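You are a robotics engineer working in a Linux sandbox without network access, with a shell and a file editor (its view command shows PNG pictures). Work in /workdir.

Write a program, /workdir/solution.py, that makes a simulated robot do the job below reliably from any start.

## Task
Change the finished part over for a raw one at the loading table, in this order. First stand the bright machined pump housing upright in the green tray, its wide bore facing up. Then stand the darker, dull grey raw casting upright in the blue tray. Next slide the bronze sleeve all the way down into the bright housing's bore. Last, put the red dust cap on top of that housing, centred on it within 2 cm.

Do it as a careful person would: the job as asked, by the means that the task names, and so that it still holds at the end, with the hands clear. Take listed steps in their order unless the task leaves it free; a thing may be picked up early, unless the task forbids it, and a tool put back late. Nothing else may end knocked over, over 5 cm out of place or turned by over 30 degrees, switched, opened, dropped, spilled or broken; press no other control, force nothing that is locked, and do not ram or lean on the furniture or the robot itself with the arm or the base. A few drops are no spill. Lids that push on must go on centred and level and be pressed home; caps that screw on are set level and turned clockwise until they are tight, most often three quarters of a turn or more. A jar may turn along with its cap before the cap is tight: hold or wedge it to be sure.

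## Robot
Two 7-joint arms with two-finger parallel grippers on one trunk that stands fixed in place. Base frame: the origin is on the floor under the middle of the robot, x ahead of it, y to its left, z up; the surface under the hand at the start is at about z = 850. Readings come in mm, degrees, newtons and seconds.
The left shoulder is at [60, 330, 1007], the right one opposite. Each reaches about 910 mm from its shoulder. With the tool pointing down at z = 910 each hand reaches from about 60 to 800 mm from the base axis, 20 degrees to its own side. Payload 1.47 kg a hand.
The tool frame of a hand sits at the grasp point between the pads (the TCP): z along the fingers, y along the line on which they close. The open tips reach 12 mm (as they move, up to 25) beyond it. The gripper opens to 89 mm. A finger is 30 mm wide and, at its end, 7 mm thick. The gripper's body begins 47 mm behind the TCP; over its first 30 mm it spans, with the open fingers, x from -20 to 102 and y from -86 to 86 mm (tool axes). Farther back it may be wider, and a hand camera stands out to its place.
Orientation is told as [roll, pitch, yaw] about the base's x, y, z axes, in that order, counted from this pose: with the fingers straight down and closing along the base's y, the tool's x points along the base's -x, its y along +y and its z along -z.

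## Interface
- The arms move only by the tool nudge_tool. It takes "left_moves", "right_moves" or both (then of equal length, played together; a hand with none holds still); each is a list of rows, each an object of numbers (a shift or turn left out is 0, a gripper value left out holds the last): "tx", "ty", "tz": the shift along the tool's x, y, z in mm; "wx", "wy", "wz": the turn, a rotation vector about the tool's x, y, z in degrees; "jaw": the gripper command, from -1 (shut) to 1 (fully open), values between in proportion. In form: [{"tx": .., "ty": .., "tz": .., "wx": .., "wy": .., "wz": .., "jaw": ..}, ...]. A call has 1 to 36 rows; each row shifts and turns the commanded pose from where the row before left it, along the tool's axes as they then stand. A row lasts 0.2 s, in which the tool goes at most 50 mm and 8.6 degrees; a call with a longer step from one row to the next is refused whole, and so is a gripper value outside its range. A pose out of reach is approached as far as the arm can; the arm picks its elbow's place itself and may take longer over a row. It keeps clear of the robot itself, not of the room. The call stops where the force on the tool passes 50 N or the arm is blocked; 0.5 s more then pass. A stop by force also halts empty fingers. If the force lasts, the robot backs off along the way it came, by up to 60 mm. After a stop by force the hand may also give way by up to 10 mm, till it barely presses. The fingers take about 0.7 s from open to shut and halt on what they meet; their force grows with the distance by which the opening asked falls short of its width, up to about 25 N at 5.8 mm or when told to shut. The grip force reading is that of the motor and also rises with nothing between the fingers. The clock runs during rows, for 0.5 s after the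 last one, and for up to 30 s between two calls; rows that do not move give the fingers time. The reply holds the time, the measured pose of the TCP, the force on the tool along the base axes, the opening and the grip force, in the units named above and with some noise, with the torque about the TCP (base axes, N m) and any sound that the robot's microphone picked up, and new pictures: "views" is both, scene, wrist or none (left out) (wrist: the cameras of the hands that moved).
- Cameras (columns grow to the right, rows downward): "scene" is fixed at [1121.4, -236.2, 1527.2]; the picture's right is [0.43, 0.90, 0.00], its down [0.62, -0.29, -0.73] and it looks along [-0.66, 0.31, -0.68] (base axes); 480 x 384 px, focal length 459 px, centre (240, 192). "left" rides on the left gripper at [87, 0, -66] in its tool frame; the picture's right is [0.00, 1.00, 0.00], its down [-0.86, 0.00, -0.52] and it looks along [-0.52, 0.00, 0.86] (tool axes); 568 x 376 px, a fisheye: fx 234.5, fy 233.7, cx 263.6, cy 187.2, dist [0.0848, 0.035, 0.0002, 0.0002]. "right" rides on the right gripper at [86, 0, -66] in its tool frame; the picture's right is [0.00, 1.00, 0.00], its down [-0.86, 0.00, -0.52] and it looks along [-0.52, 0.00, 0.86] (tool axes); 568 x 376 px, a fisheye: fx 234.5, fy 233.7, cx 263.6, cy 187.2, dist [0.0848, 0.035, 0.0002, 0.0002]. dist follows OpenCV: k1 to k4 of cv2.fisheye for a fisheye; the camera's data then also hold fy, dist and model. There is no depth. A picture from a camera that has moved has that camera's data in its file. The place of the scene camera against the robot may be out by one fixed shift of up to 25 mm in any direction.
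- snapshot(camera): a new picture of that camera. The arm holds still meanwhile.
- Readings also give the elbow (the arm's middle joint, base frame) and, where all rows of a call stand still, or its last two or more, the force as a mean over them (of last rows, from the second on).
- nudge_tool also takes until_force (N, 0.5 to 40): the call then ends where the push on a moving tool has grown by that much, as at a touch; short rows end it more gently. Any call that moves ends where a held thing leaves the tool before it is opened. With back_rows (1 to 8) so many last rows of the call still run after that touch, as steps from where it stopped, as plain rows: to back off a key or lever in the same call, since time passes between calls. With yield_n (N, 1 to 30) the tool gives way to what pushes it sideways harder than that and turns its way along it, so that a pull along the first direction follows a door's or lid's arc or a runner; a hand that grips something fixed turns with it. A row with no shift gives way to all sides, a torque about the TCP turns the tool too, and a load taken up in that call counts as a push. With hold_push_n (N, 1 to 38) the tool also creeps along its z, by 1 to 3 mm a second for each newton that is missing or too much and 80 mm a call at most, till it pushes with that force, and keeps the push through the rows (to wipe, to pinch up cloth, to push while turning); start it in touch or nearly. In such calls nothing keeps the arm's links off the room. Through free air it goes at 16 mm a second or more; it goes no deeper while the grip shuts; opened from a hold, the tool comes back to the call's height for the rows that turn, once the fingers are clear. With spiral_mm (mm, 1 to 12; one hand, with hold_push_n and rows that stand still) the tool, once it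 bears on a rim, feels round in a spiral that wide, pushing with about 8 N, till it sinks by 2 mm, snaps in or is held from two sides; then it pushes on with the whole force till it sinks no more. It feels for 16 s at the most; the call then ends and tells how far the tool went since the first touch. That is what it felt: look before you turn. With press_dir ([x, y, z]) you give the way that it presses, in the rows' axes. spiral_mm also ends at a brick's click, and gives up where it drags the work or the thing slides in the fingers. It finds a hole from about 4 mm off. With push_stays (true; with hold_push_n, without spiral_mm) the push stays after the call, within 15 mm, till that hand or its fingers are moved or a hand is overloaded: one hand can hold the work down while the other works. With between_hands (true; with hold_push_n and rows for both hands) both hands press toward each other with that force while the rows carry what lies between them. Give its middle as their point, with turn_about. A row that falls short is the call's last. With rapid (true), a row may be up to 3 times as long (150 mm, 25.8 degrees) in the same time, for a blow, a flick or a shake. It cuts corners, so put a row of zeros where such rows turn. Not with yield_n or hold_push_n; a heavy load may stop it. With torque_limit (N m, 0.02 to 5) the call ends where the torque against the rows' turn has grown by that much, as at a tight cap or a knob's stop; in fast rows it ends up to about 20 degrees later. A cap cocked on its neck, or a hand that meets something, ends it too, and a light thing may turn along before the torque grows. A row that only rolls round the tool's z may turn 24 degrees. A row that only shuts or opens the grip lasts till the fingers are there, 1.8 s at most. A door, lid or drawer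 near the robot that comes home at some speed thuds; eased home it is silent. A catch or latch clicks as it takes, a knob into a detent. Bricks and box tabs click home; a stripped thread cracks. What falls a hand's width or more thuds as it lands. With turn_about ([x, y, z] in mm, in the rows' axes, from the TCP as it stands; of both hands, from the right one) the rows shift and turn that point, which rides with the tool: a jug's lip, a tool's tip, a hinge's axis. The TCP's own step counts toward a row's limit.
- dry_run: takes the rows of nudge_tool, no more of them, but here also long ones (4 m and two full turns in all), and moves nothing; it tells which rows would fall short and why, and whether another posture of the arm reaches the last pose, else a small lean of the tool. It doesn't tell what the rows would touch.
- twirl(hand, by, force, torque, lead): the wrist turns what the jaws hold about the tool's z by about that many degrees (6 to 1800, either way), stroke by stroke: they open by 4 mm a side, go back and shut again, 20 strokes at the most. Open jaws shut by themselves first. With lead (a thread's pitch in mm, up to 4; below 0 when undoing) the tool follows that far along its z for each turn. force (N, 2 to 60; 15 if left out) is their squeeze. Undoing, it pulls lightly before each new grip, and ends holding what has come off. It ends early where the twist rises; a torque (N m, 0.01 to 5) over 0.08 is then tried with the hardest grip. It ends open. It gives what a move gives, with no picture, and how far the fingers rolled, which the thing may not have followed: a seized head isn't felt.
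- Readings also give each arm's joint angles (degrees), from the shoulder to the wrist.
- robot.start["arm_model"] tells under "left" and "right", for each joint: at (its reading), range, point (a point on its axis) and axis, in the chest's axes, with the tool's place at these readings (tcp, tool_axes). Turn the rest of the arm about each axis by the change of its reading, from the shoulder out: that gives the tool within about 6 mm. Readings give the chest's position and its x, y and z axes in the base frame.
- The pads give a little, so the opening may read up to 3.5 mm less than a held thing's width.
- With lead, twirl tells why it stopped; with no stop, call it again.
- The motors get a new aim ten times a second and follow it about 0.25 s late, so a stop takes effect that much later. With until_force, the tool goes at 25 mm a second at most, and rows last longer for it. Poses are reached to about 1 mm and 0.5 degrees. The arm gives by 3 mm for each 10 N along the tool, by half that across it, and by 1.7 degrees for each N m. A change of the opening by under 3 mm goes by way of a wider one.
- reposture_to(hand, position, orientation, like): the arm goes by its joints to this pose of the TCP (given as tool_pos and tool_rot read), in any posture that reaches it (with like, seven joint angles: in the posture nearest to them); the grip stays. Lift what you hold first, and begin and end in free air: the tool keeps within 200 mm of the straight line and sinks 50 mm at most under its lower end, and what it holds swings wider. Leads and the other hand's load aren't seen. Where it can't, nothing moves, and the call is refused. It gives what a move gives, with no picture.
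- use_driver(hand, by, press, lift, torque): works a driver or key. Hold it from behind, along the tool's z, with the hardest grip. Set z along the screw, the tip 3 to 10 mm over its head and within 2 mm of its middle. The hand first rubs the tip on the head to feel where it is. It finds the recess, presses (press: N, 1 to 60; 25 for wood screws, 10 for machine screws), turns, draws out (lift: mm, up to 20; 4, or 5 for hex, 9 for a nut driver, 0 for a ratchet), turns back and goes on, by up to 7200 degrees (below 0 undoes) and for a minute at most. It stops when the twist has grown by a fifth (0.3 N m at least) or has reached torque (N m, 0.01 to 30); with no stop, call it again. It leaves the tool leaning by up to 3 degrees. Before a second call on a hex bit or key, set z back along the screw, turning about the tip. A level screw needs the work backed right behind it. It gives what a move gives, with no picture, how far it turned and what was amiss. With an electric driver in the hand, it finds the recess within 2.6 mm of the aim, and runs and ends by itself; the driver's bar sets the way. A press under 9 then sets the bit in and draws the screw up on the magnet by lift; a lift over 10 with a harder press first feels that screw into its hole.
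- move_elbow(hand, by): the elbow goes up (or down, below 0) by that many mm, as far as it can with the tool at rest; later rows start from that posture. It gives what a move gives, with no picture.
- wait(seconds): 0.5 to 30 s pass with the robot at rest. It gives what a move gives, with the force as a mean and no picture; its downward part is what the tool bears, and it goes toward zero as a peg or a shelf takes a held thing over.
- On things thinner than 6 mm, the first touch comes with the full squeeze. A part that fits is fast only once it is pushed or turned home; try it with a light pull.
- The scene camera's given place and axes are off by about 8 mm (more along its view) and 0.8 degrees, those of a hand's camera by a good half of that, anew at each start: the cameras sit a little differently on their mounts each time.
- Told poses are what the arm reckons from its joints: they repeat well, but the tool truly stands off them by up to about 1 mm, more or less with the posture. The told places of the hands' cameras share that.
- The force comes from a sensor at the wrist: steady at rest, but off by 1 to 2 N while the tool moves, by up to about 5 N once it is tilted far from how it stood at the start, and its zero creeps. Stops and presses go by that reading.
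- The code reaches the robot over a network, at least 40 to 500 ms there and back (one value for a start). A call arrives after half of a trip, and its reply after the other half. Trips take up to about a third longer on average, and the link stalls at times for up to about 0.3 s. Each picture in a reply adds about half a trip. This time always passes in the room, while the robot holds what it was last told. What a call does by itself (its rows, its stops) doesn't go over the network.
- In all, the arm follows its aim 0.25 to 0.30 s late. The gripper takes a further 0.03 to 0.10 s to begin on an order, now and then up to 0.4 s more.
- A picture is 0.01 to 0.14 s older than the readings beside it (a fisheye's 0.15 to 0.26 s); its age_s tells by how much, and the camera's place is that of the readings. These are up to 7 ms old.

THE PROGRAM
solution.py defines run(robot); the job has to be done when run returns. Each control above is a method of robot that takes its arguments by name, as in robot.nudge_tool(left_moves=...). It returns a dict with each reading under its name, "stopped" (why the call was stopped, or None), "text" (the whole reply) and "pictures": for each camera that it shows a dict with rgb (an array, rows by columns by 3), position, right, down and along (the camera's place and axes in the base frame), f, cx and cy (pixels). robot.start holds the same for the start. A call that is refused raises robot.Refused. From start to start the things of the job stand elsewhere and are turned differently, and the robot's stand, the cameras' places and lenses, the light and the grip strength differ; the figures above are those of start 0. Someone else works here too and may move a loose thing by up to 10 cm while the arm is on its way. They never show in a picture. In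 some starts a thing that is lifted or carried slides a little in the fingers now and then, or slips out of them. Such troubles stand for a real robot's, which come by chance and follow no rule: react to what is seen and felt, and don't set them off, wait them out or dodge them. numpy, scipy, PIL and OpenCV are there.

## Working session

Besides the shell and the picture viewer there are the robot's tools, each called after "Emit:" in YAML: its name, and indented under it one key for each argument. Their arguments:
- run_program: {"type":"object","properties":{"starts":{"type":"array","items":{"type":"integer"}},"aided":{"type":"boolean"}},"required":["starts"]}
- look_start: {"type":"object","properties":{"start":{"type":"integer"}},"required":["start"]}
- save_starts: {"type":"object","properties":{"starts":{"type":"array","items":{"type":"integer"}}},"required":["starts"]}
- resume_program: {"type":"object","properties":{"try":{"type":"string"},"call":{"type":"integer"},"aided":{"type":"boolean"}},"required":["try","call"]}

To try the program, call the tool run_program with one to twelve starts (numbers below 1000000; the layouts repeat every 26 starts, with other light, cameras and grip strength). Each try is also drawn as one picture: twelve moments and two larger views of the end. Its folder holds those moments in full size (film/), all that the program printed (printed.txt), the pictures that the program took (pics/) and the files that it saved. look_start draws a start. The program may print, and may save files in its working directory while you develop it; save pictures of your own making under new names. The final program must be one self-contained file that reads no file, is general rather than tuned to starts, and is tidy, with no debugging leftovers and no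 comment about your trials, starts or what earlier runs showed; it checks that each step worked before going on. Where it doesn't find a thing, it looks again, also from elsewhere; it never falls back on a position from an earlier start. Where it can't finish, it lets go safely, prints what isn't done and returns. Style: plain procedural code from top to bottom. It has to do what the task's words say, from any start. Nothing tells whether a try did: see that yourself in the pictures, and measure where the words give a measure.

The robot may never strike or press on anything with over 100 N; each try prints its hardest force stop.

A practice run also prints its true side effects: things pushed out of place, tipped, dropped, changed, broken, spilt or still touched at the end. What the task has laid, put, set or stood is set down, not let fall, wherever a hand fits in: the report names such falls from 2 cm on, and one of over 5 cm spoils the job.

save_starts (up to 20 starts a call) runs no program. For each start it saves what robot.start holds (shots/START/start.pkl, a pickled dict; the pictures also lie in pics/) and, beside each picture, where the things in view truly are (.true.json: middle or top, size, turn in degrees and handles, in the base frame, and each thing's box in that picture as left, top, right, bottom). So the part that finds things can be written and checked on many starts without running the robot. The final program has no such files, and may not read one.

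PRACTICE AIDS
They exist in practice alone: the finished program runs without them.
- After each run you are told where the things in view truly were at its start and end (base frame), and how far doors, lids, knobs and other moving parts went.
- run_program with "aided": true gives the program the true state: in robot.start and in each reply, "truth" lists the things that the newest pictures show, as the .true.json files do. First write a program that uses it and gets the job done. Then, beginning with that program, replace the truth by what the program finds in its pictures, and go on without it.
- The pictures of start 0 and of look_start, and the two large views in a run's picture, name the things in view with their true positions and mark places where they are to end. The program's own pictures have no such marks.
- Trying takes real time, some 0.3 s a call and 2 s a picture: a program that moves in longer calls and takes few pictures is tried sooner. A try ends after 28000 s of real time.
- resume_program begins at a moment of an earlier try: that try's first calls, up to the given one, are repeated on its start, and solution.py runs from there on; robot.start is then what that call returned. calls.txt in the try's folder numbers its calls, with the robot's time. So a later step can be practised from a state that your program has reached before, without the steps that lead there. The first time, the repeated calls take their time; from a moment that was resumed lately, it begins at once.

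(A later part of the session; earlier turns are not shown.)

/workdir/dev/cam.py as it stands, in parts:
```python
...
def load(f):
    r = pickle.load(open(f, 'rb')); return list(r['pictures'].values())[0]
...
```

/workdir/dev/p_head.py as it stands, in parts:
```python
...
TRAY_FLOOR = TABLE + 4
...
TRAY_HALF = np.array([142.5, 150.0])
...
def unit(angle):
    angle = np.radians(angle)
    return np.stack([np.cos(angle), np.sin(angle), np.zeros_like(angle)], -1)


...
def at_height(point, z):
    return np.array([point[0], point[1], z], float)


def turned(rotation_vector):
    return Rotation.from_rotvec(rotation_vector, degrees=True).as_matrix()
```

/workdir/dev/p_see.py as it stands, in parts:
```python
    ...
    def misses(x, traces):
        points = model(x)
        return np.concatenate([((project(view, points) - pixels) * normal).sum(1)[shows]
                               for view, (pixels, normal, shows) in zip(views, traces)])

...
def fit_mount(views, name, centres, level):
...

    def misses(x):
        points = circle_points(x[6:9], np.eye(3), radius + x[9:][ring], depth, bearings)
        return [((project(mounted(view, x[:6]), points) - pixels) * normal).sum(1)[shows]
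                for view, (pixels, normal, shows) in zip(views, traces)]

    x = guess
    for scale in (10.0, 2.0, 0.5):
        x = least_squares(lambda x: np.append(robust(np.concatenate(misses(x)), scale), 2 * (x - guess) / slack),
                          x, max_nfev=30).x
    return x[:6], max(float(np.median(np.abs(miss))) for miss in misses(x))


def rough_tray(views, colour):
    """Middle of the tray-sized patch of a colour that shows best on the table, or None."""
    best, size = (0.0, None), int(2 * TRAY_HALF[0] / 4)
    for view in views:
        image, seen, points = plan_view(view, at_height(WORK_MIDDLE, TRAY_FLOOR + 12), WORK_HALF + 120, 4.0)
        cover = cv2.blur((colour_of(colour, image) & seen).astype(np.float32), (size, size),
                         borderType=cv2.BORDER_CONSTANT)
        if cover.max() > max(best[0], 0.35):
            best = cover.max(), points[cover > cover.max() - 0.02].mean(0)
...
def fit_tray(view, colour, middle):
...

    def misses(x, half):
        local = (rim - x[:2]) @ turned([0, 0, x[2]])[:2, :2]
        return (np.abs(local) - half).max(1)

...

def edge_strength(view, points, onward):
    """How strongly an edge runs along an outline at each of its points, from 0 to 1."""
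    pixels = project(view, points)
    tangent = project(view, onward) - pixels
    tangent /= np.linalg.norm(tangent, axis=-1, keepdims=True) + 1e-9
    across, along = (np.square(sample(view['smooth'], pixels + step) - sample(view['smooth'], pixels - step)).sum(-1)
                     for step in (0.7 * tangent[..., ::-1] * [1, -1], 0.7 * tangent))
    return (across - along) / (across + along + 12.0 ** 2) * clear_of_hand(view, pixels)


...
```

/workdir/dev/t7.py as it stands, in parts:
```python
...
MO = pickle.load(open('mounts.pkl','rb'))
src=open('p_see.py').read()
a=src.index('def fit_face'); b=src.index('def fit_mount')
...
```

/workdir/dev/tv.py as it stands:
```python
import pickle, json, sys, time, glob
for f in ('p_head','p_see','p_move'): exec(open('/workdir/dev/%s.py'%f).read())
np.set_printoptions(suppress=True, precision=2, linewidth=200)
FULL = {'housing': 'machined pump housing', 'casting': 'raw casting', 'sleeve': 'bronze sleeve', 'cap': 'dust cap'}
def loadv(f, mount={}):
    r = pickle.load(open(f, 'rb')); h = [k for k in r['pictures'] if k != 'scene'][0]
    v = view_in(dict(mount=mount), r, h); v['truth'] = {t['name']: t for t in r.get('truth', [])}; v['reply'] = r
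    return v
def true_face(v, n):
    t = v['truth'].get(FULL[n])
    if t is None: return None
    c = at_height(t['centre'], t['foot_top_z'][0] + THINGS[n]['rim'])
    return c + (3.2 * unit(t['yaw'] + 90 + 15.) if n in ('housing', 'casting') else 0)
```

View /workdir/dev/a.png

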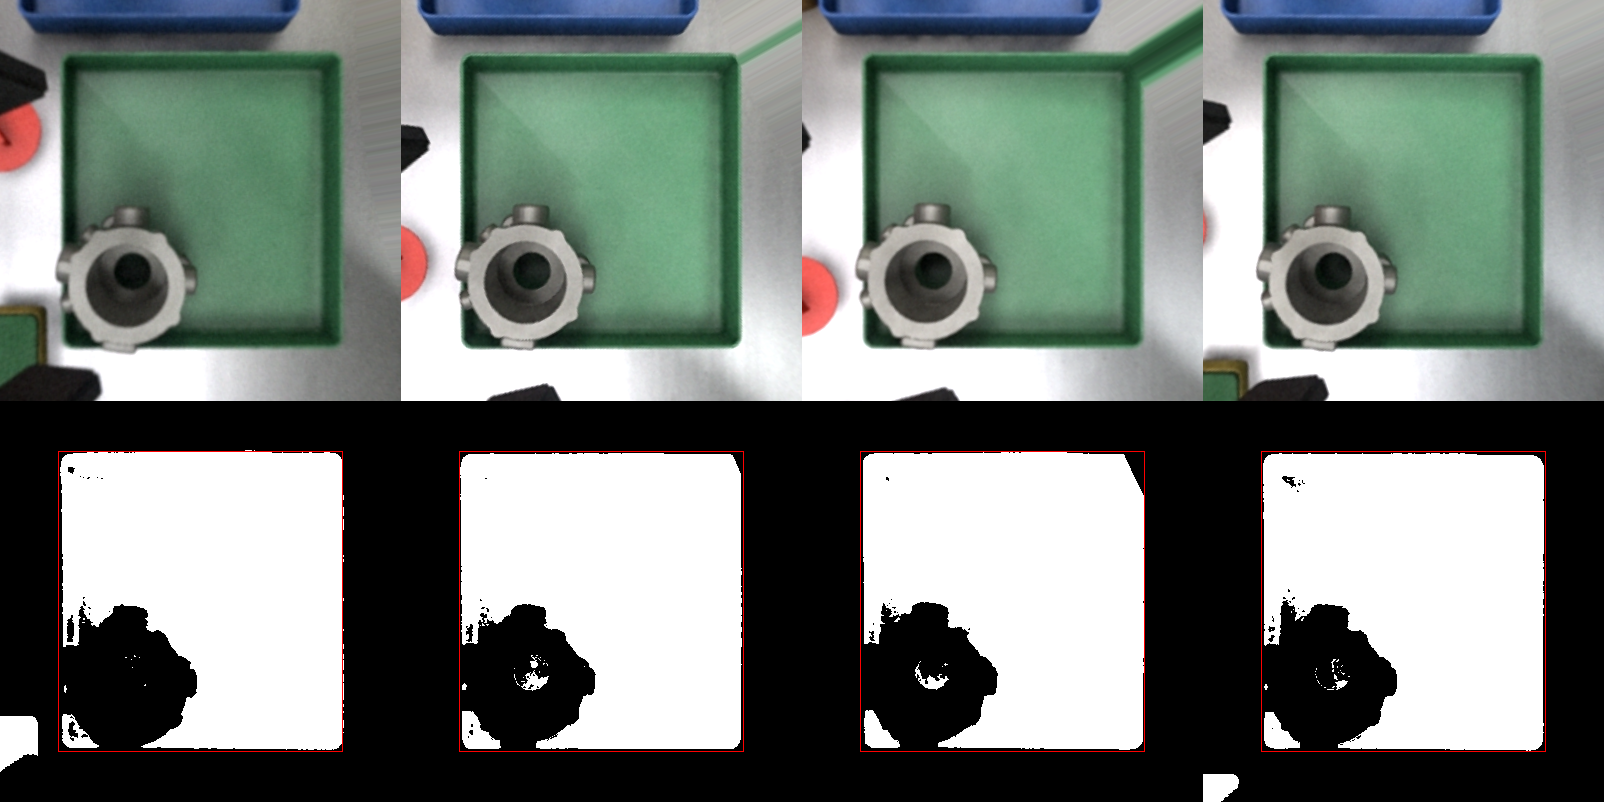

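```bash
cd /workdir/dev; python - <<'E'
s=open('p_see.py').read()
a=s.index("    def misses(x, half):"); b=s.index("def edge_strength")
s=s[:a]+'''    def misses(x):
        local = (rim - x[:2]) @ turned([0, 0, x[2]])[:2, :2]
        return (np.abs(local) - TRAY_HALF + 1.5 + 2.5 * np.tanh(x[3])).max(1)

    box_middle, _, box_turn = cv2.minAreaRect(points[rows, columns][:, :2].astype(np.float32))
    best = (0.0, None)
    for turn in (box_turn, box_turn + 90):
        for shift in (np.zeros(2), *(12 * unit(turn + 90.0 * np.arange(4))[:, :2])):
            x = np.append(box_middle + shift, [turn, 0.0])
            for scale in (5.0, 1.5):
                x = least_squares(misses, x, loss='arctan', f_scale=scale, max_nfev=20).x
            on_rim = np.exp(-(misses(x) / 2.0) ** 2).sum() * 1.5 / (4 * TRAY_HALF.sum())
            if on_rim > best[0]:
                best = on_rim, x
    if best[0] < 0.45:
        return None
    return dict(middle=at_height(best[1], TRAY_FLOOR), axes=turned([0, 0, best[1][2]]), fit=best[0])


'''+s[b:]
open('p_see.py','w').write(s)
E
python t5.py | grep tray; cat ../runs/005_start21/calls.txt | head -5; python - <<'E'
import pickle
r=pickle.load(open('/workdir/runs/006_start5/v044.pkl','rb'))
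print(r['text']); print(r.keys()); print(r['truth'])
E
```

```text
     tray [ 1.  0. 12.] [0.55 0.21 0.  ] -0.1 0.83
     tray [ 7.09 -5.91 12.  ] [ 2.3 -1.1  0. ] 0.0 0.72
     tray [-2.24  3.92 12.  ] [-0.37 -0.32  0.  ] -0.0 0.72
     tray [-3.15  6.26 12.  ] [-0.28  0.56  0.  ] 0.1 0.82
     tray [ 2.9  -7.35 12.  ] [ 1.08 -0.71  0.  ] 0.2 0.66
     tray [ 3.    3.53 12.  ] [0.22 0.2  0.  ] -0.1 0.84
     tray [-0.56  1.95 12.  ] [-1.23  1.77  0.  ] 0.1 0.87
     tray [ 4.27 -5.67 12.  ] [0.22 0.29 0.  ] 0.1 0.74
1 0.1 s snapshot
2 3.5 s nudge_tool
3 6.7 s nudge_tool
4 8.2 s nudge_tool
5 10.1 s nudge_tool
clock: 107.9
left_tool_pos: [510.7, 361.2, 1005.5]
left_tool_rot: [0.0, 25.2, -176.1]
left_contact_force: [0.0, -0.3, 0.5]
left_mean force: [0.01, -0.12, 0.53]
left_moment: [0.04, 0.03, 0.03]
left_opening: 88.7
left_finger_force: 0.0
left_joint angles: [26.1, -24.2, -28.3, 140.4, -19.8, 37.1, 14.6]
left_elbow: [1.1, 387.1, 1293.2]
right_tool_pos: [293.2, -563.3, 1119.1]
right_tool_rot: [-0.2, 0.1, 135.0]
right_contact_force: [-0.3, 0.3, -0.1]
right_mean force: [-0.32, 0.27, -0.15]
right_moment: [-0.04, -0.04, -0.01]
right_opening: 88.7
right_finger_force: 0.1
right_joint angles: [-23.4, -29.1, -15.5, 118.0, -7.2, 90.1, 8.0]
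right_elbow: [-36.1, -304.0, 1288.0]
left joints allow a turn about the tool's z of: [220.0, -220.0]
chest position: [0.0, -0.0, 1006.9]
chest axes: [[1.0, 0.0, 0.0], [0.0, 1.0, 0.0], [0.0, 0.0, 1.0]]
dict_keys(['stopped', 'text', 'clock', 'left_tool_pos', 'left_tool_rot', 'left_contact_force', 'left_mean force', 'left_moment', 'left_opening', 'left_finger_force', 'left_joint angles', 'left_elbow', 'right_tool_pos', 'right_tool_rot', 'right_contact_force', 'right_mean force', 'right_moment', 'right_opening', 'right_finger_force', 'right_joint angles', 'right_elbow', "left joints allow a turn about the tool's z of", 'chest position', 'chest axes', 'truth', 'pictures', 'tag'])
[{'name': 'machined pump housing', 'centre': [544.0, 0.0, 898.0], 'size': [127.0, 127.0, 88.0], 'yaw': -90.0, 'tilt': 0, 'foot_top_z': [854.0, 942.0]}, {'name': 'green parts tray', 'top': [630.0, 296.0, 854.0], 'size': [284.0, 270.0], 'yaw': -90.0}, {'name': 'raw casting', 'centre': [557.0, 365.0, 898.0], 'size': [127.0, 127.0, 88.0], 'yaw': -90.0, 'tilt': 0, 'foot_top_z': [854.0, 942.0]}, {'name': 'blue parts tray', 'top': [587.0, -39.0, 854.0], 'size': [284.0, 270.0], 'yaw': -90.0}, {'name': 'bronze sleeve', 'centre': [391.0, 62.0, 877.0], 'size': [74.0, 74.0, 54.0], 'yaw': -6.0, 'tilt': 0, 'foot_top_z': [850.0, 904.0]}, {'name': "No 1 housing's bore", 'top': [547.0, 1.0, 888.0], 'size': [74.0, 74.0], 'yaw': -96.0}, {'name': 'dust cap', 'centre': [422.0, 234.0, 866.0], 'size': [88.0, 88.0, 32.0], 'yaw': -158.0, 'tilt': 0, 'foot_top_z': [850.0, 882.0]}, {'name': 'sponge', 'centre': [430.0, 450.0, 866.0], 'corners': [[460.0, 405.0, 854.0], [460.0, 495.0, 855.0], [400.0, 495.0, 879.0], [400.0, 406.0, 879.0]], 'top_z': 882.0}, {'name': 'parts tray', 'centre': [630.0, 296.0, 867.0], 'size': [300.0, 285.0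, 35.0], 'yaw': -90.0, 'tilt': 0, 'foot_top_z': [850.0, 885.0]}, {'name': 'chip brush', 'centre': [450.0, 600.0, 859.0], 'size': [220.0, 51.0, 17.0], 'yaw': -90.0, 'tilt': 2, 'foot_top_z': [849.0, 869.0], 'handles': [[450.0, 664.0, 858.0]]}, {'name': 'left table drawer', 'centre': [482.0, 240.0, 726.0], 'handles': [[308.0, 240.0, 745.0]], 'moves': 'slides', 'axis': [-1.0, 0.0, 0.0], 'now': 0.0, 'shut_open': [0.0, 320.0]}, {'name': 'parts tray', 'centre': [587.0, -39.0, 867.0], 'size': [300.0, 285.0, 35.0], 'yaw': -90.0, 'tilt': 0, 'foot_top_z': [850.0, 885.0]}]
```

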